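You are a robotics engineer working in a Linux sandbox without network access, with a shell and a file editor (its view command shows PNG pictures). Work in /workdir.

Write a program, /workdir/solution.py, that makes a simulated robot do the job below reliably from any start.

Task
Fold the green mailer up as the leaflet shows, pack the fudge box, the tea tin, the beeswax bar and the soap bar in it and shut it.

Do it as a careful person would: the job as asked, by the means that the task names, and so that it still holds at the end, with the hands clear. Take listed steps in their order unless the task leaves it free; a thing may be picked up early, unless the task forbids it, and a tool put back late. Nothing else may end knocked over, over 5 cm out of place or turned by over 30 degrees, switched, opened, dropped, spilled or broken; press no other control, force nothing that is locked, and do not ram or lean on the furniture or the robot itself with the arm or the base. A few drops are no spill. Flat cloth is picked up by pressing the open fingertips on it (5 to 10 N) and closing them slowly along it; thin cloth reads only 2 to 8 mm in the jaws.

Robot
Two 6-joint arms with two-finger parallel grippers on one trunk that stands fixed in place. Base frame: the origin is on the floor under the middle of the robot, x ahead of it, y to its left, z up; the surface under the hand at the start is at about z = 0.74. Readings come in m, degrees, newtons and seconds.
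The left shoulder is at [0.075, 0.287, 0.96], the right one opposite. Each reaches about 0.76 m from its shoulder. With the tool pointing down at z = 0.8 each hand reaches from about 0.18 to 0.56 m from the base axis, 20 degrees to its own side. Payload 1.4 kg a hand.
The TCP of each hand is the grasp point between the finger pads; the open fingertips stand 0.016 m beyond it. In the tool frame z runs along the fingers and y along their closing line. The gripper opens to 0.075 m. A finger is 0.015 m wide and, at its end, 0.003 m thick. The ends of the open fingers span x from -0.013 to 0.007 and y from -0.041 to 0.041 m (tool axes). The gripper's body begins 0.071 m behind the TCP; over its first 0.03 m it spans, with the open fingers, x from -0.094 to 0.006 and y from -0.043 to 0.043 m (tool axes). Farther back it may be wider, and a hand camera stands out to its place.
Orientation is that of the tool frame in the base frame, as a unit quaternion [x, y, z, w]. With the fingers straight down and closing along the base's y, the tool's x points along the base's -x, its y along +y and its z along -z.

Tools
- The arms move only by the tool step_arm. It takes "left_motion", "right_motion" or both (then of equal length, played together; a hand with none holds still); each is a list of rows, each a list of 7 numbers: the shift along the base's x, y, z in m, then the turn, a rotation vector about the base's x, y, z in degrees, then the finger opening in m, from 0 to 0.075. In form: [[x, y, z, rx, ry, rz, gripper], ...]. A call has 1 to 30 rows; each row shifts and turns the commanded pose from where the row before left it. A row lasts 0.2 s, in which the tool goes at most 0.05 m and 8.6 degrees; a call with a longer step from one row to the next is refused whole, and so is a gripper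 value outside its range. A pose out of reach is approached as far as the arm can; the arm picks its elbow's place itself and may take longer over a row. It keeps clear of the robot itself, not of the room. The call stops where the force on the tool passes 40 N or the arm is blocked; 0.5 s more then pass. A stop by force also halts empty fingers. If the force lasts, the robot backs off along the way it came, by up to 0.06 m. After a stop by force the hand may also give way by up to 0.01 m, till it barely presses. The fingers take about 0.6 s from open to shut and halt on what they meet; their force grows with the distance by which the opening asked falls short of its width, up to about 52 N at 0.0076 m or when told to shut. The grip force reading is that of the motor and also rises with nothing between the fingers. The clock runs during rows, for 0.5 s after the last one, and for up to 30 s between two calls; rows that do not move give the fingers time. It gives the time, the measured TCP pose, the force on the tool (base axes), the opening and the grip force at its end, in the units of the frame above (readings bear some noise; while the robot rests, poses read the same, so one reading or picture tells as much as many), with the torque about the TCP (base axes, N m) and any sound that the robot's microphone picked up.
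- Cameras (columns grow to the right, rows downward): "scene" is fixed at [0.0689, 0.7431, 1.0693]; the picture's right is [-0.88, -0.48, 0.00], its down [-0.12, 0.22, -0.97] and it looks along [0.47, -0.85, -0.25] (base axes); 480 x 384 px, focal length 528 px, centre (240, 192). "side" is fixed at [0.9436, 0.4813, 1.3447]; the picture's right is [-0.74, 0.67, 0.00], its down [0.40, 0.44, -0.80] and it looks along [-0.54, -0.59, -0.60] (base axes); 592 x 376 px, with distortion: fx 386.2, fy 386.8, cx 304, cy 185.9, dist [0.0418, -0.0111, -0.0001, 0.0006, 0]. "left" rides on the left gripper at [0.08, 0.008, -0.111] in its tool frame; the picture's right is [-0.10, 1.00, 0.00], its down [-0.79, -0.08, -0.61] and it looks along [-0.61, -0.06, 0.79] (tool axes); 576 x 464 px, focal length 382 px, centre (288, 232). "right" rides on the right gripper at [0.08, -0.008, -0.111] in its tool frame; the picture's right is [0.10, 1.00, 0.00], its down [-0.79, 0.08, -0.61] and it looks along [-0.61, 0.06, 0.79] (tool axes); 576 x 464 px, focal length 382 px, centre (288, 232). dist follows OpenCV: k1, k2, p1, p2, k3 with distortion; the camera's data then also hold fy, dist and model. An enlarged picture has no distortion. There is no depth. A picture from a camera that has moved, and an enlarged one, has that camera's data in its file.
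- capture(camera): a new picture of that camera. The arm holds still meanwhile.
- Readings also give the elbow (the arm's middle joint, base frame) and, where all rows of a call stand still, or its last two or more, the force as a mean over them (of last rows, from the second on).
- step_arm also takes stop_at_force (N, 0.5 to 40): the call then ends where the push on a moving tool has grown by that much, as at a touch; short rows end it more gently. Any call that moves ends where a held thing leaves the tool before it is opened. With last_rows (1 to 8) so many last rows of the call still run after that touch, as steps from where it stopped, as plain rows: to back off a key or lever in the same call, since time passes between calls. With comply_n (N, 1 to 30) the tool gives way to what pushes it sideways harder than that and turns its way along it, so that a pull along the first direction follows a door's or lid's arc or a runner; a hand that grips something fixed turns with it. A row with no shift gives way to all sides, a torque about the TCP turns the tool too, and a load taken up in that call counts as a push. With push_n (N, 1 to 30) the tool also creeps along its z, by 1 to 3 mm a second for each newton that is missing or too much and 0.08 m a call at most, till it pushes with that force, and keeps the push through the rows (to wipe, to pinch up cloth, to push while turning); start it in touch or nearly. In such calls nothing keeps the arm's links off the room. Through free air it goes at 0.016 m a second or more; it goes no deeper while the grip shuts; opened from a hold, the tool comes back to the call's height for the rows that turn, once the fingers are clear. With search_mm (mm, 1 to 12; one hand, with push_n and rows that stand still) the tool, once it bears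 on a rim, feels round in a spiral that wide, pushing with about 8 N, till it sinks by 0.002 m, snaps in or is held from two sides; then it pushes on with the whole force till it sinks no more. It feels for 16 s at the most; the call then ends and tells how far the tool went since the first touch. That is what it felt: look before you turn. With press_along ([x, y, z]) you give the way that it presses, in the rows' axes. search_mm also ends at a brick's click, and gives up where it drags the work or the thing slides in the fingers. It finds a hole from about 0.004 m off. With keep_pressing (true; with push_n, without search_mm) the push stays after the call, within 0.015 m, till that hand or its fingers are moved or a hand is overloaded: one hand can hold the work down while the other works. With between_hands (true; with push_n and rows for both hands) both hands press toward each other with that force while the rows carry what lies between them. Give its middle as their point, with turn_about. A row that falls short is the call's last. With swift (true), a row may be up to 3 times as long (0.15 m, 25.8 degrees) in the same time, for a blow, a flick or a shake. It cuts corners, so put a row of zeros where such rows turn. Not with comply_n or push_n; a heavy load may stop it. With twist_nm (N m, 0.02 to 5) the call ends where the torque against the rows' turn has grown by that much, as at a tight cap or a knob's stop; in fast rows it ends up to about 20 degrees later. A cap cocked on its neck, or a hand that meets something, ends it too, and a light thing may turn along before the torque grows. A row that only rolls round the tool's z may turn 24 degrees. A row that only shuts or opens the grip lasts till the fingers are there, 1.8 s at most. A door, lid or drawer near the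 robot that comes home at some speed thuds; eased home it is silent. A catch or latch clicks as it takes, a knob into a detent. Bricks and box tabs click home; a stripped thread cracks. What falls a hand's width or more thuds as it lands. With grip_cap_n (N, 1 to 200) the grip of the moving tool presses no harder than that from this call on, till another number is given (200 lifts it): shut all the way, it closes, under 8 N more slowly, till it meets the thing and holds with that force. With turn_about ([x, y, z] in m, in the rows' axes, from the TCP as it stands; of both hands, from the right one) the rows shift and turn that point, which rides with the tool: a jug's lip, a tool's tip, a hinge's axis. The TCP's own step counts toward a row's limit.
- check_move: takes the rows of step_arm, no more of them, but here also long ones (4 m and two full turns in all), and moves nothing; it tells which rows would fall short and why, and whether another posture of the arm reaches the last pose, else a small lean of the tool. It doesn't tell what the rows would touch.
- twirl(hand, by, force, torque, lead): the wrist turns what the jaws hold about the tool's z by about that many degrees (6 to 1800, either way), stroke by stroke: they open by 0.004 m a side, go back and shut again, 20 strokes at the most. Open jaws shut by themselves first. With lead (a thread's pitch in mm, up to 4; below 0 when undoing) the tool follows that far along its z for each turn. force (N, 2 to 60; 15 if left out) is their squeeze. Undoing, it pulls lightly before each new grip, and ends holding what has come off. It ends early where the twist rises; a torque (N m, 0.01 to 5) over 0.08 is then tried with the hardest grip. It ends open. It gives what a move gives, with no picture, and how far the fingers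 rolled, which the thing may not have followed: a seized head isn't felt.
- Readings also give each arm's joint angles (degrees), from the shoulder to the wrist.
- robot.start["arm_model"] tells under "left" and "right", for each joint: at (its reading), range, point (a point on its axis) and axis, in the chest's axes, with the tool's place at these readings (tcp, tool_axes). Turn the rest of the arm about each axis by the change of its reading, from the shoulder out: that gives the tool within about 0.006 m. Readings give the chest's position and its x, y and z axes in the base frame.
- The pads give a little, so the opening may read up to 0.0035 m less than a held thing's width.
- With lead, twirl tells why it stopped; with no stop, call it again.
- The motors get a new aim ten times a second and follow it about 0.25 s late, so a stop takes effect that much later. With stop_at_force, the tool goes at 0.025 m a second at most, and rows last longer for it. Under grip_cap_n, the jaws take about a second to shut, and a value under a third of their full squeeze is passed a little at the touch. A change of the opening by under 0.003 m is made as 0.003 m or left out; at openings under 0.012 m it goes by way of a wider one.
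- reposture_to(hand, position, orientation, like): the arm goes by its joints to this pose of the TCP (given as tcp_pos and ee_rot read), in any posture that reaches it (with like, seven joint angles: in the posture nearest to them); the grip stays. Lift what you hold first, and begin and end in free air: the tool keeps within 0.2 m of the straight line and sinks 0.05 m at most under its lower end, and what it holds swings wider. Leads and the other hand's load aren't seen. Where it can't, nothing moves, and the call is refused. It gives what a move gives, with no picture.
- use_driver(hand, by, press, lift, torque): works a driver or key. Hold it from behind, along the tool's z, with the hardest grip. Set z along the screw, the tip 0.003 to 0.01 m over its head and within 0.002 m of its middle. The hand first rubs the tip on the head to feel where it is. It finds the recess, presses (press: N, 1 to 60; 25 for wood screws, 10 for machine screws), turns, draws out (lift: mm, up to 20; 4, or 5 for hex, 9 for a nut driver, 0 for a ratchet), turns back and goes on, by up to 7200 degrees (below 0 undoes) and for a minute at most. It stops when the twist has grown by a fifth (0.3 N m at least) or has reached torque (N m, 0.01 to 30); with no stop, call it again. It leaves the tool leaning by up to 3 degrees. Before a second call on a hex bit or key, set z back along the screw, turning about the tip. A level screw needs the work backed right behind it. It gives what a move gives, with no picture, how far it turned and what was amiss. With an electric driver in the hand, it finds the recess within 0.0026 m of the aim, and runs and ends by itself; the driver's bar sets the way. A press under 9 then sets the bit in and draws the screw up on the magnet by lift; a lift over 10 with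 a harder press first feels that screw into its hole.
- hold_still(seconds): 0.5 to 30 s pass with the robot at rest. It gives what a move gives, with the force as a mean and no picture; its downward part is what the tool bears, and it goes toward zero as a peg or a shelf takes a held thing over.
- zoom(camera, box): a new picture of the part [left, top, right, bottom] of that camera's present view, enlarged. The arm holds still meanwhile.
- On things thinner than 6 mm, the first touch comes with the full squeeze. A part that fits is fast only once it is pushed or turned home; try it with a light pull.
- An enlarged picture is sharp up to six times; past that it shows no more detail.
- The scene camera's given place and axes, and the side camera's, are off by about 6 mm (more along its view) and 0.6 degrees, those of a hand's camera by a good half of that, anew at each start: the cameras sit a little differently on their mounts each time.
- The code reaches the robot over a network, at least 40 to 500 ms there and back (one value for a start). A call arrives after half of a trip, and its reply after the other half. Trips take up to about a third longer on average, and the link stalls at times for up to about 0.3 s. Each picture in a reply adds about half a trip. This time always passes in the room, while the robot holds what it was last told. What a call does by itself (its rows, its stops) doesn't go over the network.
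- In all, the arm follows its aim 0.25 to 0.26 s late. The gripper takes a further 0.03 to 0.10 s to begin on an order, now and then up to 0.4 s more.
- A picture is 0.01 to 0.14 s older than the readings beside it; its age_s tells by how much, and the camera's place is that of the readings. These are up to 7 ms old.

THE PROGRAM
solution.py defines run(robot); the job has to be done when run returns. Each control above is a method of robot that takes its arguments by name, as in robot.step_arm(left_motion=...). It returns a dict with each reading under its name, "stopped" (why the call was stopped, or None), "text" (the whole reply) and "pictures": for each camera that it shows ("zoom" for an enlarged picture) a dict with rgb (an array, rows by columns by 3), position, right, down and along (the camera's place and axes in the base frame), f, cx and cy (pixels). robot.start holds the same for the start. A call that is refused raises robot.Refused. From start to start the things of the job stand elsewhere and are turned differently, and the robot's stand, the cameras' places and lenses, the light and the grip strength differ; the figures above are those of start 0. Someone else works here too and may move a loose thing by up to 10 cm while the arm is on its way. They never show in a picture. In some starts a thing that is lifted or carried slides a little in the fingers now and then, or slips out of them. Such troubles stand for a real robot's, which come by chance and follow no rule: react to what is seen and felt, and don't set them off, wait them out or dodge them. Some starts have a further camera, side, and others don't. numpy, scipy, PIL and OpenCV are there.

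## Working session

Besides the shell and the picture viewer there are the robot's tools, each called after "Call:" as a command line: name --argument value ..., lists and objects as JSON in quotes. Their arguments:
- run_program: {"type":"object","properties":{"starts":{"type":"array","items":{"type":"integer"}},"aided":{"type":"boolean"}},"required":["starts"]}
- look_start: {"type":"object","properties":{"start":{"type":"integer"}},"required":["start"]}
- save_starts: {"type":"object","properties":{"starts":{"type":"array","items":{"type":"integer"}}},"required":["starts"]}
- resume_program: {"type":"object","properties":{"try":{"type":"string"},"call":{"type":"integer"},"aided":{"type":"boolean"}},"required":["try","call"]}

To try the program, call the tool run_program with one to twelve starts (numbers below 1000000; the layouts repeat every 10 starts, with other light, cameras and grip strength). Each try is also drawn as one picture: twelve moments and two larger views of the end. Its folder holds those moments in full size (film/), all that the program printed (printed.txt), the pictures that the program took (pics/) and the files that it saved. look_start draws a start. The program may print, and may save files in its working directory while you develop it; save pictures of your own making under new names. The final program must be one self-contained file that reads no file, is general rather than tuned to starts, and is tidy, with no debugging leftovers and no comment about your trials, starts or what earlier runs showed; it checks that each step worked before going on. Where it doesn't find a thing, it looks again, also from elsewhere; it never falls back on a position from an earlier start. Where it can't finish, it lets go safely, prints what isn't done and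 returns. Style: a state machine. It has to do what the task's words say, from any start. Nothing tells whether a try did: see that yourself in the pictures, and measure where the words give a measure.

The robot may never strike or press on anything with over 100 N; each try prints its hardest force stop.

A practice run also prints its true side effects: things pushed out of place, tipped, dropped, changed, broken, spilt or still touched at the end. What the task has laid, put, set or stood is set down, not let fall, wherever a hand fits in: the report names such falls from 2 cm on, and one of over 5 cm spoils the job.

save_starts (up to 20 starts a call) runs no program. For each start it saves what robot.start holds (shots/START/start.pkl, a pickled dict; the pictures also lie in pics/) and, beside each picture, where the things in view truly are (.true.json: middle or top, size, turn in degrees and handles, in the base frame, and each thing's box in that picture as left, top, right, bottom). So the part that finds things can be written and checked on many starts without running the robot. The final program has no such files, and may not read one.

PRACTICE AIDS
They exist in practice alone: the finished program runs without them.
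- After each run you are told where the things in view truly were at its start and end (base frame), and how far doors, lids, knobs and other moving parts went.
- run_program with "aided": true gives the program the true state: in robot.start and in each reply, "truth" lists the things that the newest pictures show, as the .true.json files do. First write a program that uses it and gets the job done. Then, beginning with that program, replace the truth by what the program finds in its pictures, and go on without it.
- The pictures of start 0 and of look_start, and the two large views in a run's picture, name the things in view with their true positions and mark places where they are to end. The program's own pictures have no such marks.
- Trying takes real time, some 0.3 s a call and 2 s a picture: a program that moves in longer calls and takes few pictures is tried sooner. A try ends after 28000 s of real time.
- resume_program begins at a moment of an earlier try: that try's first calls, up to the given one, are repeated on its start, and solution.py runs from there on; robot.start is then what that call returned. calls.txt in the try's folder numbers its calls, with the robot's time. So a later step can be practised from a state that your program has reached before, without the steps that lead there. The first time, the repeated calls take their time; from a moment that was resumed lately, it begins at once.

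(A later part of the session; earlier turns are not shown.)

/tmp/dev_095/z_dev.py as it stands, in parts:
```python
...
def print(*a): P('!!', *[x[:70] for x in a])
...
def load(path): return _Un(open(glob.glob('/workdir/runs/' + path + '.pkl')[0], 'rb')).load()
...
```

```bash
cd /workdir; ./lw 096 700 790 170; echo ======; ./lw 095_start47 694 800 170
```

```text
 [700] .pinch l [-131.8 71.9 125.2] m[-2 1 1] r0 g2.0 F5 ; r [130.8 70.3 124.7] m[1 0 0] r0 g2.0 F4 | 373 -5 741 -90.0
 [701] .start_wings l [-127.3 54.1 125.9] m[-1 1 1] r0 g2.0 P[1 1 -2] F2 ; r [126.7 52.8 124.2] m[1 -1 -1] r1 g2.0 P[-1 1 -2] F3 | 374 -4 742 -90.0 Rwing=29 Lwing=30
 [702] .start_wings l [-115.1 42.5 126.1] m[-1 1 1] r0 g2.0 P[0 1 -2] F3 ; r [114.7 41.2 123.7] m[1 0 -2] r0 g2.0 P[1 -1 -1] F3 | 375 -4 741 -90.0 Rwing=59 Lwing=60
 [703] .start_wings l [-96.5 38.2 126.6] m[0 1 1] r1 g2.0 P[0 -1 -2] F4 ; r [96.1 37.2 124.8] m[0 0 -1] r0 g2.0 P[0 -1 -1] F4 | 376 -4 741 -90.0 Rwing=92 Lwing=92
 [704] .start_wings l [-119.5 46.5 126.4] m[0 1 1] r0 g2.0 P[0 0 -2] F4 ; r [120.3 46.5 124.5] m[1 1 -1] r1 g2.0 P[0 -1 -1] F3 | 377 -5 742 -90.0 Rwing=48 Lwing=48
 [705] .start_wings l [-118.1 45.3 125.8] m[1 0 0] r0 g30.0 F3 ; r [119.9 44.2 122.1] m[0 -1 -3] r1 g30.0 F2 | 377 -5 741 -90.0 Rwing=46 Lwing=47
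 [706] .start_wings l [-163. 3.8 160.4] m[0 5 7] r2 g30.0 F5 ; r [160.4 -0.2 159.6] m[-3 1 6] r1 g30.0 F4 | 377 -5 741 -90.0 Rwing=46 Lwing=47
 [709] .stand_back travel lr | 377 -5 741 -90.0 Rwing=46 Lwing=47
 see 382 -2 -90 t0 err [5 3] -0 sh 0.56 tuck=50 Lwing=45 Rwing=45
== start_wings @711
== finish_wings @711
 [713] .finish_wings travel lr | 377 -5 741 -90.0 Rwing=46 Lwing=47
 [714] .finish_wings l [-130.1 64.2 138.2] m[0 2 1] r1 g30.8 F5 ; r [131. 60.6 138.6] m[1 -1 2] r1 g30.8 F3 | 377 -5 741 -90.0 Lwing=47 Rwing=46
 [715] .finish_wings l [-111.7 56.2 139.3] m[-1 3 2] r1 g46.0 P[1 -1 0] F5 ; r [111.8 53. 137.8] m[1 0 1] r0 g46.4 P[-1 0 0] F5 | 377 -5 741 -90.0 Rwing=60 Lwing=60 lid=3
 [716] .finish_wings l [-98.8 52.1 139.3] m[-1 2 2] r1 g49.1 P[2 0 0] F8 ; r [99.3 49.6 138.4] m[1 0 1] r0 g49.1 P[-2 -1 0] F3 | 377 -5 741 -90.0 Rwing=78 Lwing=82 lid=4
 [717] .finish_wings l [-84.6 49.8 138. ] m[0 1 1] r1 g49.1 P[3 1 0] F5 ; r [85.3 49.6 137.1] m[0 1 0] r0 g49.5 P[-3 0 0] F4 | 377 -5 741 -90.0 Rwing=100 Lwing=104 tuck=5
 [718] .finish_wings l [-74.6 53.9 138.4] m[-3 5 1] r1 g42.5 P[3 0 -1] F6 ; r [74.2 52. 137.1] m[3 3 0] r1 g42.5 P[-3 1 0] F6 | 377 -5 741 -90.0 Rwing=118 Lwing=121 lid=-
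 [719] .finish_wings l [-65.2 57.1 137.7] m[-5 4 1] r1 g32.8 P[3 1 -1] F6 ; r [64.9 55.1 136.6] m[5 2 0] r1 g32.8 P[-3 1 -1] F6 | 378 -4 741 -91.0 Rwing=138 Lwing=139 lid
 [720] .finish_wings l [-59.7 60.8 137.3] m[-4 3 0] r0 g20.7 F5 ; r [59.7 57.7 136.6] m[5 0 0] r1 g20.3 F5 | 377 -4 741 -91.0 Rwing=156 Lwing=157 lid=-2 tuck=49
 [721] .finish_wings l [-109.7 50.9 134.7] m[0 -1 -2] r0 g51.9 F6 ; r [108.6 49.2 135.6] m[-1 -3 -1] r1 g51.9 F4 | 378 -4 741 -91.0 Lwing=82 Rwing=83
 [722] .finish_wings l [-154.4 54.4 135.4] m[-1 1 -2] r1 g45.6 F2 ; r [152.8 53. 137.5] m[-1 -1 1] r0 g46.8 F4 | 378 -4 741 -91.0 Lwing=82 Rwing=83
 [724] .stand_back travel lr | 378 -4 741 -91.0 Rwing=83 Lwing=82
 see 383 1 -91 t0 err [5 5] -0 sh 0.56 tuck=50 Lwing=81 Rwing=82
== finish_wings @726
== shut_lid @726
 [727] .shut_lid travel r | 378 -4 741 -91.0 tuck=49 Rwing=83 Lwing=82
 [728] .shut_lid r [21.5 64.7 225.5] m[1 0 3] r1 g29.6 F2 | 378 -4 741 -91.0 tuck=49 Rwing=83 Lwing=82
 [730] .shut_lid r [20.8 29.8 206.4] m[1 5 3] r1 g40.6 P[-1 0 -2] F5 | 378 -4 741 -91.0 tuck=58 lid=12 Rwing=83 Lwing=82
 [731] .shut_lid r [20.7 -1.6 188. ] m[1 2 4] r1 g43.7 P[-1 0 -5] F6 | 378 -4 741 -91.0 tuck=82 lid=18 Rwing=83 Lwing=82
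 [732] .shut_lid r [20.7 -16.9 167.6] m[1 1 5] r0 g43.7 P[-1 2 -6] F5 | 378 -4 741 -91.0 tuck=92 lid=29 Rwing=84 Lwing=84
 [733] .shut_lid r [21.1 -28. 148.8] m[1 -6 4] r1 g37.8 P[-2 4 -8] F5 | 378 -4 741 -91.0 tuck=96 lid=40 Rwing=87 Lwing=87
 [734] stopped in row 3 (right hand): the held thing left the tool (reset) [0.1, 0.1, 0.3] [-0.8, 0.2, 1.3]
 [735] .shut_lid r [22.1 -32.7 127.1] m[2 -11 -8] r3 g32.8 P[1 1 -1] F4 | 395 -4 741 -88.0 tuck=72 lid=57 Rwing=88 Lwing=88
 [736] .shut_lid r [24.7 -40. 114.4] m[5 -9 -8] r3 g32.8 P[-1 2 -3] F3 | 395 -4 741 -88.0 tuck=71 lid=64 Rwing=88 Lwing=88
 [737] .shut_lid r [25.9 -45.5 100.1] m[6 -8 -10] r3 g32.8 P[0 2 -2] F4 | 395 -4 741 -88.0 tuck=69 lid=70 Rwing=89 Lwing=89
 [738] .shut_lid r [26.8 -50. 86.6] m[7 -8 -12] r3 g32.8 P[0 0 -1] F4 | 395 -4 741 -88.0 tuck=66 lid=76 Rwing=89 Lwing=89
 [739] .shut_lid r [26.7 -53.3 74. ] m[7 -9 -14] r3 g32.8 P[0 0 -1] F3 | 395 -4 741 -88.0 tuck=65 lid=82 Rwing=89
 [740] .shut_lid r [30.6 -56.5 79.6] m[11 -8 -12] r4 g29.6 P[-1 0 0] F5 | 395 -4 741 -88.0 tuck=51 lid=86 Rwing=89
 [741] .press_home r [31.1 -52.2 78.1] m[11 -10 -5] r4 g14.4 P[-3 1 -6] F9 | 394 -4 741 -89.0 tuck=44 lid=87 Rwing=89
 [742] .press_home r [29.9 -52.6 76.5] m[10 -9 2] r3 g14.0 P[-5 2 -12] F17 | 394 -4 741 -89.0 tuck=36 lid=87 Rwing=89
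 [743] .press_home r [29.3 -52.5 75.6] m[9 -9 10] r3 g14.0 P[-8 2 -22] F27 | 394 -4 741 -89.0 tuck=29 lid=88 Rwing=89
 [744] .press_home r [29.5 -53.8 73.1] m[9 -10 8] r3 g14.0 P[-7 2 -27] F30 | 394 -4 741 -89.0 tuck=26 lid=88 Rwing=89
 [745] .press_home r [22. -45.4 76.7] m[2 -2 4] r1 g14.4 F2 | 401 1 741 -89.0 tuck=41 lid=87 Rwing=89
 [746] .press_home r [22.1 -45.9 153. ] m[2 -2 0] r1 g14.4 F4 | 401 1 741 -89.0 tuck=42 lid=57 Rwing=88 Lwing=88
 [747] .stand_back travel lr | 401 1 741 -89.0 Lwing=88 Rwing=88
 see 405 3 -89 t0 err [4 2] -0 sh 0.43 lid=57 tuck=91 Lwing=85(88) Rwing=88
== shut_lid @750
 [751] .pinch travel l | 401 0 741 -89.0 Lwing=88 tuck=42 lid=63
 [752] .pinch l [-72.6 -61.6 84.6] m[1 3 4] r0 g39.8 F3 | 401 0 741 -89.0 Lwing=89 tuck=42 lid=81
 [756] .pinch l [-70.2 -62.3 69. ] m[-15 3 30] r3 g39.4 F28 | 401 0 741 -89.0 Lwing=89 tuck=33 lid=88
 [757] .pinch l [-54.3 -53.6 70. ] m[1 12 31] r3 g0.0 F22 | 413 -14 741 -89.0 Lwing=89 tuck=29 lid=88
!! shut lid: the left hand has not got the card
STOPPED at shut_lid
======
 [695] .pinch travel l | 371 -4 741 -90.0 tuck=50
 [696] .pinch l [-174.5 73.5 168.1] m[-3 1 -3] r0 g40.2 F5 | 371 -4 741 -90.0 tuck=50
 [699] .pinch l [-130.5 72.5 156.2] m[0 1 2] r1 g40.2 F6 | 371 -4 741 -90.0 tuck=50
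 [700] .pinch l [-130.7 71.9 157.1] m[-1 0 3] r0 g2.0 F3 | 371 -4 741 -90.0 tuck=50
 [701] .finish_tuck l [-130.5 70.5 157.6] m[0 0 3] r0 g2.0 P[1 1 -3] F4 | 371 -4 741 -90.0 tuck=50
 [702] .finish_tuck travel r | 371 -4 742 -90.0 tuck=50
 [703] .finish_tuck r [19.5 63.9 227.3] m[-1 -1 0] r0 g33.1 F6 | 371 -4 741 -90.0 tuck=50
 [704] .finish_tuck r [19.5 63.4 215.9] m[0 3 -2] r1 g44.1 P[0 0 0] F8 ; l [-130.9 70.2 157.4] m[-1 0 3] r0 g2.0 P[1 1 -3] F3 | 371 -4 741 -90.0 tuck=58
 [705] .finish_tuck r [19.5 61.1 204.5] m[-1 5 2] r2 g52.6 P[-1 -1 -3] F4 ; l [-130.5 73.8 157.3] m[0 4 3] r1 g2.0 P[0 1 -2] F2 | 375 -2 742 -92.0 Lwing=2 tuck=74
 [706] .finish_tuck r [20.9 56. 189.8] m[1 3 -1] r1 g55.4 P[-1 0 -4] F5 ; l [-130.5 75.7 157.1] m[0 5 2] r2 g2.0 P[0 1 -2] F2 | 376 -2 741 -93.0 tuck=95 Lwing=3
 [707] .finish_tuck r [21.7 52.9 179.9] m[2 2 0] r1 g51.5 P[0 0 -5] F5 ; l [-130.5 75.9 157.3] m[0 6 3] r2 g2.0 P[0 0 -2] F2 | 376 -2 741 -93.0 tuck=108 Lwing=3
 [708] .finish_tuck r [22.3 50. 166.8] m[2 -2 -3] r2 g45.6 P[0 0 -5] F6 ; l [-130. 75. 157.3] m[0 5 3] r2 g2.0 P[-1 -1 -2] F3 | 377 -2 741 -92.0 tuck=123 Lwing=2
 [709] .finish_tuck r [22.5 51.9 161. ] m[3 -2 -1] r2 g38.2 P[-1 1 -4] F7 ; l [-129.8 74.8 157.3] m[0 5 3] r2 g2.0 P[-1 -1 -2] F3 | 376 -2 741 -93.0 tuck=135 Lwing=3
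 [710] .finish_tuck r [22.3 55.2 153.7] m[2 -5 0] r2 g23.4 P[-1 1 -3] F6 ; l [-130. 74.4 157.5] m[0 4 3] r2 g2.0 P[0 -1 -2] F2 | 374 -1 741 -93.0 tuck=156 Lwing=3
 [711] .finish_tuck r [19.7 55.3 197.9] m[0 0 -1] r1 g52.6 F2 | 375 -1 741 -93.0 tuck=84 Lwing=3
 [712] .finish_tuck r [21.3 58.8 241.9] m[1 3 1] r0 g52.6 F10 | 374 -1 741 -93.0 Lwing=3 tuck=84
 [713] .release l [-130.3 73.8 157.3] m[0 4 3] r2 g2.0 F4 | 374 -1 741 -93.0 Lwing=3 tuck=84
 [714] .release l [-130.6 71.4 156.8] m[0 1 2] r1 g30.0 F3 | 374 -1 741 -93.0 tuck=84
 [715] .release l [-171.8 71.6 199.4] m[0 1 3] r1 g30.0 F8 | 374 -1 741 -93.0 tuck=84
 [716] .stand_back travel lr | 374 -1 741 -93.0
 see 378 2 -93 t0 err [4 3] 0 sh 0.53 tuck=85
== finish_tuck @719
== start_wings @719
 [722] .pinch travel lr | 374 -1 741 -93.0
 [723] .pinch l [-173.1 65.6 142.3] m[-1 1 1] r0 g40.6 F4 ; r [173.6 67.3 138.3] m[2 1 -3] r0 g39.8 F5 | 374 -1 741 -93.0
 [725] .pinch l [-131.4 65.5 126.8] m[-1 1 2] r0 g40.6 F10 ; r [130.2 67. 127.6] m[0 1 3] r0 g39.8 F4 | 374 -1 741 -93.0
 [726] .pinch l [-131.4 65.5 126.8] m[-1 1 2] r0 g2.0 F6 ; r [130.3 66.1 127.2] m[0 0 3] r0 g2.0 F3 | 375 -2 742 -92.0
 [727] .start_wings l [-126.2 48.8 126.4] m[0 0 2] r0 g2.0 P[1 1 -2] F3 ; r [126.9 47.2 125.7] m[1 -1 1] r0 g2.0 P[-3 2 -3] F3 | 376 -2 741 -93.0 Rwing=30 Lwing=30
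 [728] .start_wings l [-114. 38.1 126.1] m[0 2 2] r0 g2.0 P[0 0 -1] F3 ; r [115.8 35.4 124.5] m[2 -1 0] r0 g2.0 P[-2 4 -4] F3 | 377 -2 742 -94.0 Rwing=59 Lwing=60
 [729] .start_wings l [-95.7 33.4 125.8] m[0 1 2] r1 g2.0 P[0 0 -2] F4 ; r [96.1 31.4 125.5] m[0 -1 2] r1 g2.0 P[0 1 -3] F4 | 378 -2 741 -94.0 Rwing=91 Lwing=92
 [730] .start_wings l [-120. 41.7 126.3] m[0 1 2] r1 g2.0 P[1 1 -3] F5 ; r [119.6 40.8 125.4] m[0 0 1] r1 g2.0 P[-1 1 -3] F5 | 378 -2 741 -93.0 Rwing=48 Lwing=48
 [731] .start_wings l [-119.7 41.5 125.2] m[0 1 1] r0 g30.0 F3 ; r [119.3 39.9 124.3] m[0 -1 0] r0 g30.0 F3 | 378 -2 741 -93.0 Rwing=46 Lwing=47
 [732] .start_wings l [-161.6 -4.4 157.2] m[2 3 8] r1 g30.0 F6 ; r [162.5 -5.1 156.4] m[-1 2 7] r1 g30.0 F5 | 378 -2 741 -93.0 Rwing=46 Lwing=47
 [735] .stand_back travel lr | 378 -2 741 -93.0 Rwing=46 Lwing=47
 see 383 3 -93 t0 err [5 5] -0 sh 0.55 tuck=85 Lwing=46 Rwing=45
== start_wings @737
== finish_wings @737
 [739] .finish_wings travel lr | 378 -2 741 -93.0 Rwing=46 Lwing=47
 [740] .finish_wings l [-129.6 59.6 138.6] m[0 1 2] r1 g30.8 F5 ; r [129.1 56.7 138.8] m[-1 -1 2] r0 g30.8 F3 | 378 -2 741 -93.0 Rwing=46 Lwing=47
 [741] .finish_wings l [-111.6 50.8 137.9] m[-1 2 2] r1 g46.4 P[1 -1 0] F5 ; r [110.3 49.3 138.2] m[-1 0 2] r0 g46.4 P[0 -1 0] F3 | 378 -2 741 -93.0 Rwing=68 Lwing=62 lid
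 [742] .finish_wings l [-97.7 48.3 137.4] m[0 2 1] r1 g49.5 P[2 0 0] F3 ; r [97. 45.3 138.4] m[-1 -1 2] r0 g49.5 P[-1 0 0] F5 | 378 -2 741 -93.0 Rwing=87 Lwing=81 lid=3 t
 [743] .finish_wings l [-84.2 46.5 137.9] m[1 2 2] r1 g49.5 P[3 1 0] F7 ; r [82.7 45.3 138. ] m[-2 0 2] r1 g49.5 P[-2 0 0] F4 | 378 -2 741 -93.0 Rwing=106 Lwing=100 tuck=
 [744] .finish_wings l [-74.5 49. 138.1] m[-3 4 2] r1 g41.7 P[3 1 -1] F7 ; r [72.1 48.9 139.4] m[1 4 3] r1 g42.5 P[-3 1 -1] F6 | 378 -2 741 -93.0 Rwing=125 Lwing=117 tuck
 [745] .finish_wings l [-65. 53.1 137.1] m[-5 4 1] r1 g32.4 P[3 1 -1] F6 ; r [63.1 53.6 138.2] m[3 4 2] r1 g32.0 P[-1 -1 0] F5 | 377 -3 741 -92.0 Rwing=142 Lwing=136 tuck
 [746] .finish_wings l [-55.5 59.7 136.9] m[-3 2 0] r0 g10.9 F5 ; r [54. 58.9 137.6] m[1 1 1] r0 g12.9 F5 | 377 -2 741 -92.0 Lwing=169 Rwing=168 tuck=84
 [747] .finish_wings l [-109.9 47.7 133.8] m[0 0 -2] r0 g52.3 F6 ; r [108.1 47.9 137.4] m[-2 0 1] r0 g52.3 F5 | 377 -6 741 -94.0 Rwing=92 Lwing=92
 [748] .finish_wings l [-155.3 50.1 136.1] m[-1 0 0] r1 g46.4 F4 ; r [152.6 50.2 137.6] m[-1 0 1] r1 g46.8 F5 | 377 -6 741 -94.0 Rwing=92 Lwing=92
 [750] .stand_back travel lr | 377 -6 741 -94.0 Rwing=92 Lwing=92
 see 382 -2 -93 t0 err [5 4] 1 sh 0.54 tuck=84 Lwing=90 Rwing=92
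== finish_wings @752
== shut_lid @752
 [753] .shut_lid travel r | 377 -6 741 -94.0 tuck=84 Rwing=92 Lwing=92
 [754] .shut_lid r [18.7 55. 207.1] m[-1 -1 5] r0 g37.8 F3 | 377 -6 741 -94.0 tuck=84 Rwing=92 Lwing=92
 [757] .shut_lid r [19.1 37.3 178.4] m[-1 0 3] r1 g31.2 P[0 0 -3] F5 | 377 -6 741 -94.0 tuck=120 lid=6 Rwing=92 Lwing=92
 [758] .shut_lid r [18.6 6.5 164.5] m[-1 9 10] r3 g31.2 P[-1 0 -5] F6 | 377 -6 741 -94.0 tuck=123 lid=22 Rwing=92 Lwing=92
 [759] .shut_lid r [18.7 -25.5 135.2] m[-1 4 10] r1 g31.6 P[-3 3 -8] F4 | 377 -6 741 -94.0 tuck=124 lid=44 Rwing=92 Lwing=92
 [760] .shut_lid r [19.2 -39.9 109.5] m[-1 -3 -2] r1 g31.6 P[1 0 -1] F5 | 377 -6 741 -94.0 tuck=121 lid=60 Rwing=92 Lwing=92
 [761] .shut_lid r [19.7 -45.7 93.8] m[0 -4 -5] r2 g31.2 P[3 -1 0] F4 | 377 -6 741 -94.0 tuck=119 lid=69 Rwing=92 Lwing=92
 [762] .shut_lid r [20. -48.7 81. ] m[0 -4 -6] r1 g31.6 P[3 -2 0] F5 | 377 -6 741 -94.0 tuck=118 lid=76 Rwing=92
 [763] .shut_lid r [28.4 -56.5 80.4] m[8 -8 -11] r3 g29.6 P[1 0 0] F5 | 377 -7 741 -93.0 tuck=94 lid=85 Rwing=92
 [764] .shut_lid r [28.6 -53.3 70.1] m[9 -11 -13] r3 g13.7 P[1 1 -1] F4 | 376 -7 741 -94.0 tuck=89 lid=91 Rwing=92
 [765] .shut_lid r [28.2 -53. 69.9] m[8 -10 -4] r3 g13.7 P[-2 1 -8] F11 | 376 -7 741 -94.0 tuck=89 lid=91 Rwing=92
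 [766] .shut_lid r [26.7 -52.9 70.1] m[7 -9 5] r3 g13.3 P[-6 2 -19] F23 | 376 -7 741 -94.0 tuck=89 lid=91 Rwing=92
 [767] .shut_lid r [27.4 -55.9 66.5] m[7 -12 1] r3 g13.3 P[-4 2 -25] F29 | 376 -7 741 -94.0 tuck=89 lid=91 Rwing=92
 [768] .shut_lid r [21.6 -46.8 72.9] m[2 -3 1] r1 g13.7 F2 | 377 -6 741 -94.0 lid=89 tuck=91 Rwing=92
 [769] .shut_lid r [19.6 -43.4 155.1] m[0 0 3] r1 g13.7 F2 | 377 -6 741 -94.0 lid=81 tuck=97 Rwing=92
 [770] .stand_back travel lr | 377 -6 741 -94.0 Rwing=92 Lwing=92
 see 382 -3 -94 t0 err [5 3] 0 sh 0.32 lid=82 tuck=90 Lwing=90 Rwing=92
 see 382 -3 -94 t0 err [5 3] 0 sh 0.32 lid=82 tuck=90 Lwing=90 Rwing=92
== shut_lid @775
 [776] .shut_lid travel r | 377 -6 741 -94.0 tuck=97 lid=81 Rwing=92 Lwing=92
 [777] right hand out of reach, approached as far as the arm can: row 2 (row 2: the arm would meet the robot's body; short by 0.016 m and 3.0 degrees)
!! shut lid: the arm stopped short: out of reach
== shut_lid @777
 [778] right hand out of reach, approached as far as the arm can: row 1 (row 1: the arm would meet the robot's body; short by 0.005 m and 1.0 degrees)
!! shut lid: the arm stopped short: out of reach
STOPPED at shut_lid
```

```bash
cd /workdir/runs; grep -l "shut_lid" */log.txt | while read f; do echo "# $f"; grep -E "\.(shut_lid|press_home|finish_tuck|finish_wings)" $f | sed -E 's/ (LfE|LbE|RfE|RbE|Louter|Router|Ltop|Rtop|Linner|Rinner|front|back)=[0-9()-]*//g' | sed -E 's/.*\[([0-9]+)\] \.([a-z_]+).*\| [0-9 .-]*/\1 \2 /' | awk '/shut_lid|press_home/{if(!f){print; f=1}; l3=l2; l2=l1; l1=$0} END{print l3; print l2; print l1}'; done 2>/dev/null | tail -60; ls | tail -30
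```

```text
# 092_start4/log.txt
596 shut_lid tuck=99 Rwing=90 Lwing=92
628 shut_lid tuck=89 lid=70 Rwing=90 Lwing=91
629 shut_lid tuck=83 lid=73 Rwing=90 Lwing=91
630 shut_lid tuck=82 lid=74 Rwing=90 Lwing=91
# 093_start31/log.txt
615 shut_lid tuck=84 Rwing=88 Lwing=89
631 shut_lid tuck=92 lid=88 Rwing=89
632 shut_lid lid=86 tuck=94 Rwing=89
633 shut_lid lid=86 tuck=94 Rwing=89
# 095_start47/log.txt
753 shut_lid tuck=84 Rwing=92 Lwing=92
768 shut_lid lid=89 tuck=91 Rwing=92
769 shut_lid lid=81 tuck=97 Rwing=92
776 shut_lid tuck=97 lid=81 Rwing=92 Lwing=92
# 096_start47/log.txt
727 shut_lid tuck=49 Rwing=83 Lwing=82
744 press_home tuck=26 lid=88 Rwing=89
745 press_home tuck=41 lid=87 Rwing=89
746 press_home tuck=42 lid=57 Rwing=88 Lwing=88
081_start14
081_start15
081_start16
081_start17
081_start18
081_start19
081_start20
082_start13
084_start4
085_start4
086_start4
087_start4
088_start4
089_start4
090_start4
091_start4
092_start4
093_start30
093_start31
093_start32
093_start33
094_start40
094_start42
094_start43
094_start45
095_start46
095_start47
095_start48
095_start49
096_start47
```

```bash
cd /workdir/runs; cat 095_start47/calls.txt | tail -3; ls 095_start47 | grep -v "^[ovgc]_\|scan_"; python3 - <<'E'
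import json,glob
f=sorted(glob.glob('/workdir/shots/*/pics/*scene*.true.json'))[0]
for t in json.load(open(f)) if isinstance(json.load(open(f)),list) else json.load(open(f)).get('things',[]): print({k:v for k,v in t.items() if k!='box'})
E
```

```text
776 1407.8 s step_arm
777 1409.0 s step_arm
778 1410.5 s step_arm
calls.txt
film
film.png
log.txt
pics
printed.txt
solution.py
{'name': 'green mailer', 'centre': [0.453, 0.0, 0.741], 'size': [0.216, 0.133, 0.003], 'yaw': -147.0, 'tilt': 0, 'foot_top_z': [0.74, 0.743]}
{'name': 'fudge box', 'centre': [0.4, 0.282, 0.749], 'size': [0.078, 0.052, 0.018], 'yaw': -10.0, 'tilt': 0, 'foot_top_z': [0.74, 0.758]}
{'name': 'green mailer inside', 'top': [0.455, -0.003, 0.743], 'size': [0.172, 0.106], 'yaw': -147.0}
{'name': 'tea tin', 'centre': [0.587, 0.245, 0.749], 'size': [0.074, 0.05, 0.018], 'yaw': 179.0, 'tilt': 0, 'foot_top_z': [0.74, 0.758]}
{'name': 'beeswax bar', 'centre': [0.386, -0.454, 0.748], 'size': [0.07, 0.036, 0.017], 'yaw': -100.0, 'tilt': 0, 'foot_top_z': [0.74, 0.757]}
{'name': 'soap bar', 'centre': [0.293, -0.324, 0.749], 'size': [0.072, 0.046, 0.018], 'yaw': 179.0, 'tilt': 0, 'foot_top_z': [0.74, 0.758]}
{'name': 'green mailer right back ear', 'centre': [0.393, -0.154, 0.741], 'handles': [[0.37, -0.165, 0.741]], 'moves': 'turns', 'axis': [-0.55, 0.84, 0.0], 'pivot': [0.419, -0.14, 0.741], 'now': 0.0, 'shut_open': [90.0, 0.0]}
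{'name': 'green mailer right lid wing', 'centre': [0.459, -0.23, 0.741], 'handles': [[0.448, -0.254, 0.741]], 'moves': 'turns', 'axis': [-0.55, 0.84, 0.0], 'pivot': [0.477, -0.214, 0.741], 'now': 0.0, 'shut_open': [90.0, 0.0]}
{'name': 'green mailer right inner wall', 'centre': [0.278, -0.114, 0.741], 'handles': [[0.258, -0.127, 0.741]], 'moves': 'turns', 'axis': [-0.55, 0.84, 0.0], 'pivot': [0.304, -0.097, 0.741], 'now': 0.0, 'shut_open': [90.0, 0.0]}
{'name': 'green mailer right wall top', 'centre': [0.306, -0.095, 0.741], 'moves': 'turns', 'axis': [-0.55, 0.84, 0.0], 'pivot': [0.309, -0.094, 0.741], 'now': 0.0, 'shut_open': [90.0, 0.0]}
{'name': 'green mailer right front ear', 'centre': [0.287, 0.007, 0.741], 'handles': [[0.268, -0.009, 0.741]], 'moves': 'turns', 'axis': [-0.55, 0.84, 0.0], 'pivot': [0.311, 0.025, 0.741], 'now': -0.0, 'shut_open': [90.0, 0.0]}
{'name': 'green mailer right outer wall', 'centre': [0.335, -0.076, 0.741], 'moves': 'turns', 'axis': [-0.55, 0.84, 0.0], 'pivot': [0.362, -0.059, 0.741], 'now': 0.0, 'shut_open': [90.0, 0.0]}
{'name': 'green mailer front wall', 'centre': [0.399, 0.082, 0.741], 'moves': 'turns', 'axis': [0.84, 0.55, 0.0], 'pivot': [0.416, 0.056, 0.741], 'now': 0.0, 'shut_open': [90.0, 0.0]}
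{'name': 'green mailer back wall', 'centre': [0.506, -0.082, 0.741], 'moves': 'turns', 'axis': [-0.84, -0.55, 0.0], 'pivot': [0.489, -0.055, 0.741], 'now': -0.0, 'shut_open': [90.0, 0.0]}
{'name': 'green mailer lid', 'centre': [0.559, -0.162, 0.741], 'moves': 'turns', 'axis': [-0.84, -0.55, 0.0], 'pivot': [0.524, -0.108, 0.741], 'now': 0.0, 'shut_open': [90.0, 0.0]}
{'name': 'green mailer tuck flap', 'centre': [0.61, -0.24, 0.741], 'handles': [[0.621, -0.256, 0.741]], 'moves': 'turns', 'axis': [-0.84, -0.55, 0.0], 'pivot': [0.595, -0.216, 0.741], 'now': -0.0, 'shut_open': [90.0, 0.0]}
```

```bash
cd /workdir/runs; for f in 09[2345]*/log.txt; do echo "# $f"; grep -E "\.(end_roll|begin_roll|roll_side)|click|^!! roll" $f | awk '/begin_roll|roll_side/{print; n=0; next} /end_roll/{n++; if(n==1)print; next} {print}' | sed -E 's/ (LfE|LbE|RfE|RbE|lid|tuck|Lwing|Rwing)=[0-9()-]*//g; s/  */ /g; s/ \[ *[-0-9. ]*\] m/ m/g; s/ g[0-9.]*//g' | cut -c1-150; done | head -120
```

```text
# 092_start4/log.txt
# 093_start30/log.txt
# 093_start31/log.txt
 [378] .roll_side travel r | 382 0 742 -86.0 back=92 front=85
 [379] .roll_side r m[ 1 0 -2] r0 F3 | 382 0 742 -86.0 Router=37
 [380] .begin_roll r m[3 2 1] r1 P[-2 0 -2] F4 | 382 0 742 -86.0 Rinner=27 Rtop=18 Router=90
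 [381] .roll_side l m[0 0 0] r0 P[ 0 0 -5] F8 | 382 1 741 -86.0 Rinner=27 Rtop=18 Router=90
 [382] .end_roll r m[1 2 0] r1 P[2 0 1] F3 | 380 1 741 -86.0 Rinner=73 Router=89 Rtop=89
 [394] .roll_side l m[1 1 0] r1 P[ 0 -1 -5] F7 | 380 3 742 -87.0 Rtop=79 Rinner=100 Router=90
 [406] .roll_side travel r | 383 4 742 -86.0 back=91 Rtop=79 front=84
 [407] .roll_side r m[ 1 1 -1] r0 F2 | 383 4 742 -86.0 Rtop=79 Router=90 Rinner=100
 [408] .begin_roll r m[ 0 -4 -4] r1 P[ 1 -1 1] F2 | 383 4 742 -86.0 Rtop=79 Rinner=100 Router=90
 [409] .roll_side l m[-1 0 -1] r0 P[ 0 -1 -4] F8 | 383 4 742 -86.0 Rtop=79 Rinner=100 Router=90
 [410] .end_roll r m[13 -8 -3] r3 P[ 0 1 -1] F6 | 383 4 741 -86.0 Router=90 Rinner=100 Rtop=79
 [411] heard: click, click
 [416] .roll_side l m[1 0 0] r0 P[ 0 -1 -5] F4 | 384 3 742 -86.0 Rtop=79 Rinner=100 Router=90
 [436] .roll_side l m[-1 0 1] r1 P[ 2 1 -3] F5 ; r m[2 4 1] r1 P[ -1 0 -11] F9 | 397 -4 741 -84.0 Linner=13 Ltop=19 front=89 Louter=90 Rinner=100 Rtop
 [437] .end_roll l m[5 3 3] r2 P[-2 0 -1] F4 | 397 -4 742 -84.0 Linner=63 Louter=89 Ltop=98 front=89 Rinner=100 Rtop=79 Router=90
 [440] heard: click, click
# 093_start32/log.txt
# 093_start33/log.txt
# 094_start40/log.txt
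# 094_start42/log.txt
# 094_start43/log.txt
# 094_start45/log.txt
 [334] .roll_side travel r | 389 -2 742 -88.0 back=92 front=84
 [335] .roll_side r m[ 1 -1 1] r0 F2 | 389 -2 742 -88.0 Router=35
 [336] .begin_roll r m[2 3 6] r1 P[-4 1 -4] F6 | 389 -2 741 -88.0 Rinner=23 Rtop=16 Router=90
 [337] .roll_side l m[1 3 3] r1 P[ 1 1 -6] F11 | 389 -2 741 -89.0 Rinner=22 Rtop=16 Router=90
 [339] .end_roll r m[-1 6 7] r1 P[ 0 1 -4] F3 | 388 -1 742 -89.0 Router=89 Rinner=106 Rtop=56
 [359] .roll_side l m[3 4 3] r1 P[ 0 -1 -6] F6 | 387 0 742 -91.0 Rinner=72 Rtop=33 Router=51
 [374] .roll_side travel r | 392 -4 742 -89.0 back=92 Rinner=72 front=83
 [375] .roll_side r m[ 3 -2 0] r1 F1 | 392 -4 742 -89.0 Rinner=72 Rtop=33 Router=49
 [376] .begin_roll r m[-1 -4 3] r1 P[-4 2 -3] F7 | 392 -4 741 -89.0 Rinner=80 Rtop=37 Router=52
 [377] .roll_side l m[2 4 4] r1 P[ 0 0 -7] F8 | 392 -4 741 -89.0 Rinner=80 Rtop=37 Router=52
!! roll sides: the arm stopped short: stopped in row 13 (right hand): the
 [396] .roll_side travel r | 396 -8 743 -88.0 t1 back=92 Rtop=33 Rinner=72 front=84
 [397] .roll_side r m[2 0 1] r0 F3 | 396 -8 743 -88.0 t1 Rtop=33 Rinner=72 Router=49
 [398] .begin_roll r m[-2 -2 3] r1 P[-1 1 -2] F4 | 397 -8 741 -88.0 Rinner=81 Rtop=37 Router=51
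 [399] .roll_side l m[2 3 4] r1 P[ 1 0 -7] F7 | 396 -8 741 -87.0 Rinner=81 Rtop=37 Router=52
 [400] .end_roll r m[-26 14 52] r6 P[ -3 12 -31] F31 | 406 -9 741 -83.0 Rinner=80 Rtop=37 Router=74
!! roll sides: the arm stopped short: stopped in row 3 (right hand): the 
 [434] .roll_side travel r | 395 -13 742 -87.0 Rtop=32 back=92 Rinner=72 front=82
 [435] .roll_side r m[2 0 1] r0 F3 | 395 -13 742 -87.0 Rtop=32 Rinner=72 Router=48
 [436] .begin_roll r m[-1 -1 5] r1 P[-3 2 -4] F5 | 395 -13 741 -87.0 Rinner=80 Rtop=36 Router=53
 [437] .roll_side l m[2 3 5] r1 P[ 0 1 -8] F7 | 395 -13 741 -87.0 Rinner=80 Rtop=36 Router=53
!! roll sides: the arm stopped short: stopped in row 13 (right hand): the
 [467] .roll_side travel r | 394 -12 742 -88.0 back=92 Rtop=32 Rinner=72 front=82
 [468] .roll_side r m[ 1 -2 -1] r0 F3 | 394 -12 742 -88.0 Rtop=32 Rinner=72 Router=48
 [469] .begin_roll r m[-2 -1 5] r1 P[-1 1 -2] F6 | 394 -12 741 -88.0 Rinner=80 Rtop=36 Router=52
 [470] .roll_side l m[1 4 5] r1 P[ 0 1 -7] F7 | 394 -12 741 -88.0 Rinner=80 Rtop=36 Router=52
 [471] .end_roll r m[-27 20 52] r7 P[ -3 11 -29] F31 | 407 -14 741 -82.0 Rinner=80 Rtop=36 Router=76
!! roll sides: the arm stopped short: stopped in row 3 (right hand): the 
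 [504] .roll_side travel r | 394 -12 742 -89.0 Rtop=32 back=92 Rinner=72 front=82
 [505] .roll_side r m[1 0 0] r0 F3 | 394 -12 742 -89.0 Rtop=32 Rinner=72 Router=48
 [506] .begin_roll r m[-2 -1 4] r1 P[-2 1 -2] F5 | 394 -12 742 -89.0 Rinner=80 Rtop=36 Router=52
 [507] .roll_side l m[0 5 4] r0 P[ 0 1 -7] F9 | 394 -12 741 -89.0 Rinner=80 Rtop=36 Router=52
 [508] .end_roll r m[-28 20 52] r7 P[ -3 11 -29] F32 | 408 -14 741 -83.0 Rinner=80 Rtop=36 Router=76
!! roll sides: the arm stopped short: stopped in row 3 (right hand): the 
# 095_start46/log.txt
 [465] .begin_roll travel r | 392 7 742 -90.0 back=91 front=84
 [466] .begin_roll r m[ 0 -2 -2] r0 F2 | 392 7 742 -90.0 Router=37
 [467] .begin_roll r m[-1 0 2] r1 P[-2 0 -1] F5 | 390 8 742 -91.0 Rinner=7 Rtop=8 Router=90
 [468] .roll_side l m[-2 0 0] r0 P[ 0 0 -5] F7 | 386 11 742 -92.0 Rinner=5 Rtop=6 Router=90
 [469] .end_roll r m[-1 37 52] r8 P[ -3 8 -26] F32 | 382 34 742 -95.0 Rtop=76 Router=91
!! roll sides: the arm stopped short: stopped in row 5 (right hand): the 
 [509] .begin_roll travel r | 397 -6 742 -87.0 Rinner=5 Rtop=74 Router=41
 [510] .begin_roll r m[0 1 2] r0 F4 | 397 -6 741 -87.0 Rinner=9 Router=20 Rtop=103
 [511] .begin_roll r m[-1 1 0] r0 F3 | 397 -6 742 -87.0 Router=35 Rtop=53
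 [512] .roll_side l m[ 2 -2 1] r1 P[ 0 0 -6] F7 | 397 -6 742 -87.0 Router=35 Rtop=53
 [513] .end_roll r m[2 1 4] r1 F6 | 396 -1 741 -88.0 Router=35 Rtop=53
 [532] .roll_side l m[ 1 -1 2] r1 P[ 0 1 -7] F5 | 394 -2 741 -88.0 Rtop=53 Router=34
 [547] .begin_roll travel r | 400 -4 742 -85.0 Rtop=50 back=92
 [548] .begin_roll r m[ 2 0 -1] r0 F2 | 400 -4 742 -85.0 Rtop=50 Router=35
 [549] .begin_roll r m[22 13 -4] r5 F15 | 413 15 741 -80.0 Rtop=104 Router=17
 [550] .begin_roll r m[-28 11 33] r9 P[-2 1 -4] F1 | 417 20 741 -79.0 Rinner=5 Rtop=99 Router=70 front=84
 [551] .roll_side l m[-13 3 0] r4 P[ 1 -2 -4] F8 | 416 9 741 -79.0 Rinner=6 Rtop=97 Router=75 front=85
 [552] .end_roll r m[-28 11 50] r6 P[ -2 12 -29] F33 | 416 5 741 -78.0 Rinner=76 Rtop=43 Router=74 front=86
!! roll sides: the arm stopped short: stopped in row 3 (right hand): the 
 [587] .begin_roll travel r | 400 0 742 -87.0 Rinner=46 Rtop=58 Router=38
 [588] .begin_roll r m[1 0 0] r0 F3 | 400 0 742 -87.0 Rtop=58 Rinner=46 Router=38
 [589] .begin_roll r m[1 0 1] r0 F2 | 400 0 742 -87.0 Rinner=47 Rtop=59 Router=40
 [590] .begin_roll r m[ -2 -11 -3] r2 P[-5 1 0] F8 | 395 7 741 -90.0 Rinner=46 Rtop=54 Router=82
 [591] .roll_side l m[-3 -3 -1] r1 P[ 0 0 -5] F9 | 394 10 743 -90.0 t1 Rtop=54 Rinner=46 Router=88
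 [592] .end_roll r m[-4 1 3] r1 P[ 2 0 -2] F4 | 394 9 741 -89.0 Router=89 Rinner=80 Rtop=86
 [595] heard: click, click
 [598] .roll_side l m[-3 -3 0] r1 P[ 1 1 -8] F4 | 396 7 742 -89.0 Rtop=81 Rinner=98 Router=90
 [630] .roll_side l m[ 2 -2 -1] r0 P[ 0 -1 1] F4 ; r m[3 2 1] r2 P[ 0 0 -11] F8 | 390 -7 742 -92.0 t1 Linner=4 Ltop=8 front=90 Louter=89 Rinner=98 Rto
!! roll sides: the arm stopped short: stopped in row 14 (left hand): the 
 [663] .roll_side r m[-1 2 1] r1 P[ 0 0 -10] F10 | 387 1 742 -91.0 front=90 Rinner=98 Rtop=81 Router=90 back=88
 [664] .begin_roll travel l | 387 1 742 -91.0 front=90 Ltop=50 Rinner=98 Rtop=81 Router=90 Louter=48
 [665] .begin_roll l m[0 0 0] r0 F3 | 387 1 742 -91.0 Ltop=50 front=90 Rinner=98 Rtop=81 Router=90 Louter=45
 [666] .begin_roll l m[ 2 -1 2] r1 F3 | 387 1 742 -91.0 Ltop=50 Louter=44 front=90 Rinner=98 Rtop=81 Router=90
 [667] .begin_roll l m[-1 -1 -2] r0 P[5 0 1] F9 | 388 0 743 -91.0 t1 Ltop=16 Linner=-4 Louter=90 front=91 Rinner=98 Rtop=81 Router=90
 [668] .end_roll l m[-23 -3 21] r5 P[ 5 11 -24] F27 | 387 -2 741 -91.0 Ltop=66 Louter=58 Linner=3 front=90 Rinner=98 Rtop=81 Router=90
!! roll sides: the arm stopped short: out of reach
# 095_start47/log.txt
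 [394] .begin_roll travel r | 383 -1 742 -88.0 back=92 front=84
 [395] .begin_roll r m[ 2 -1 1] r0 F2 | 383 -1 742 -88.0 Router=37
 [396] .begin_roll r m[ 2 -2 0] r1 P[-4 1 -2] F4 | 381 0 742 -89.0 Rinner=7 Rtop=7 Router=90
 [397] .roll_side l m[1 2 2] r1 P[ 0 0 -5] F9 | 374 5 742 -93.0 Rinner=4 Rtop=4 Router=90
!! roll sides: the arm stopped short: stopped in row 14 (right hand): the
 [429] .begin_roll travel r | 393 0 742 -87.0 back=92 Rtop=15 front=79
 [430] .begin_roll r m[3 0 1] r1 F3 | 393 0 742 -87.0 Rtop=15 Router=46
 [431] .begin_roll r m[-2 0 2] r1 P[-2 0 -1] F4 | 393 0 742 -87.0 Rinner=7 Rtop=27 Router=86
 [432] .roll_side l m[1 1 1] r0 P[ 0 0 -5] F7 | 392 1 742 -87.0 Rinner=4 Rtop=22 Router=89
 [433] .end_roll r m[-19 64 61] r14 P[ -2 3 -19] F19 | 396 1 741 -85.0 Rinner=10 Rtop=74 Router=90
 [453] .roll_side l m[4 0 0] r1 P[-1 -1 -5] F7 | 414 -14 743 -76.0 t1 Rinner=33 front=84 Rtop=58
 [479] .begin_roll travel r | 385 -2 742 -89.0 Rinner=33 Rtop=57 Router=48
 [480] .begin_roll r m[1 0 0] r0 F3 | 385 -2 742 -89.0 Rtop=57 Rinner=33 Router=48
 [481] .begin_roll r m[1 1 1] r0 F4 | 385 -2 742 -89.0 Rtop=65 Rinner=35 Router=53
 [482] .begin_roll r m[ -5 -13 0] r3 P[-6 2 -2] F7 | 379 4 742 -93.0 t1 Rtop=54 Rinner=33 Router=90
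 [483] .roll_side l m[-3 1 -1] r1 P[ 0 0 -4] F9 | 380 7 744 -93.0 t2 Rtop=54 Rinner=33 Router=90
 [484] .end_roll r m[-6 4 6] r2 P[ 3 1 -3] F4 | 381 7 742 -92.0 Router=89 Rinner=67 Rtop=95
 [487] heard: click, click
 [490] .roll_side l m[ 0 1 -1] r0 P[ 0 -1 -4] F4 | 384 1 742 -91.0 Rtop=82 Rinner=98 Router=90
 [509] .roll_side l m[ 2 -2 -2] r1 P[ 0 -1 1] F3 ; r m[4 2 1] r1 P[ -1 0 -11] F9 | 390 -5 743 -92.0 t1 Linner=4 Ltop=5 front=91 Louter=90 Rinner=98 Rt
 [510] .end_roll l m[7 3 5] r2 P[-3 0 -2] F4 | 390 -5 742 -92.0 Louter=89 Linner=63 Ltop=98 front=89 Rinner=98 Rtop=82 Router=90
 [513] heard: click, click
# 095_start48/log.txt
```

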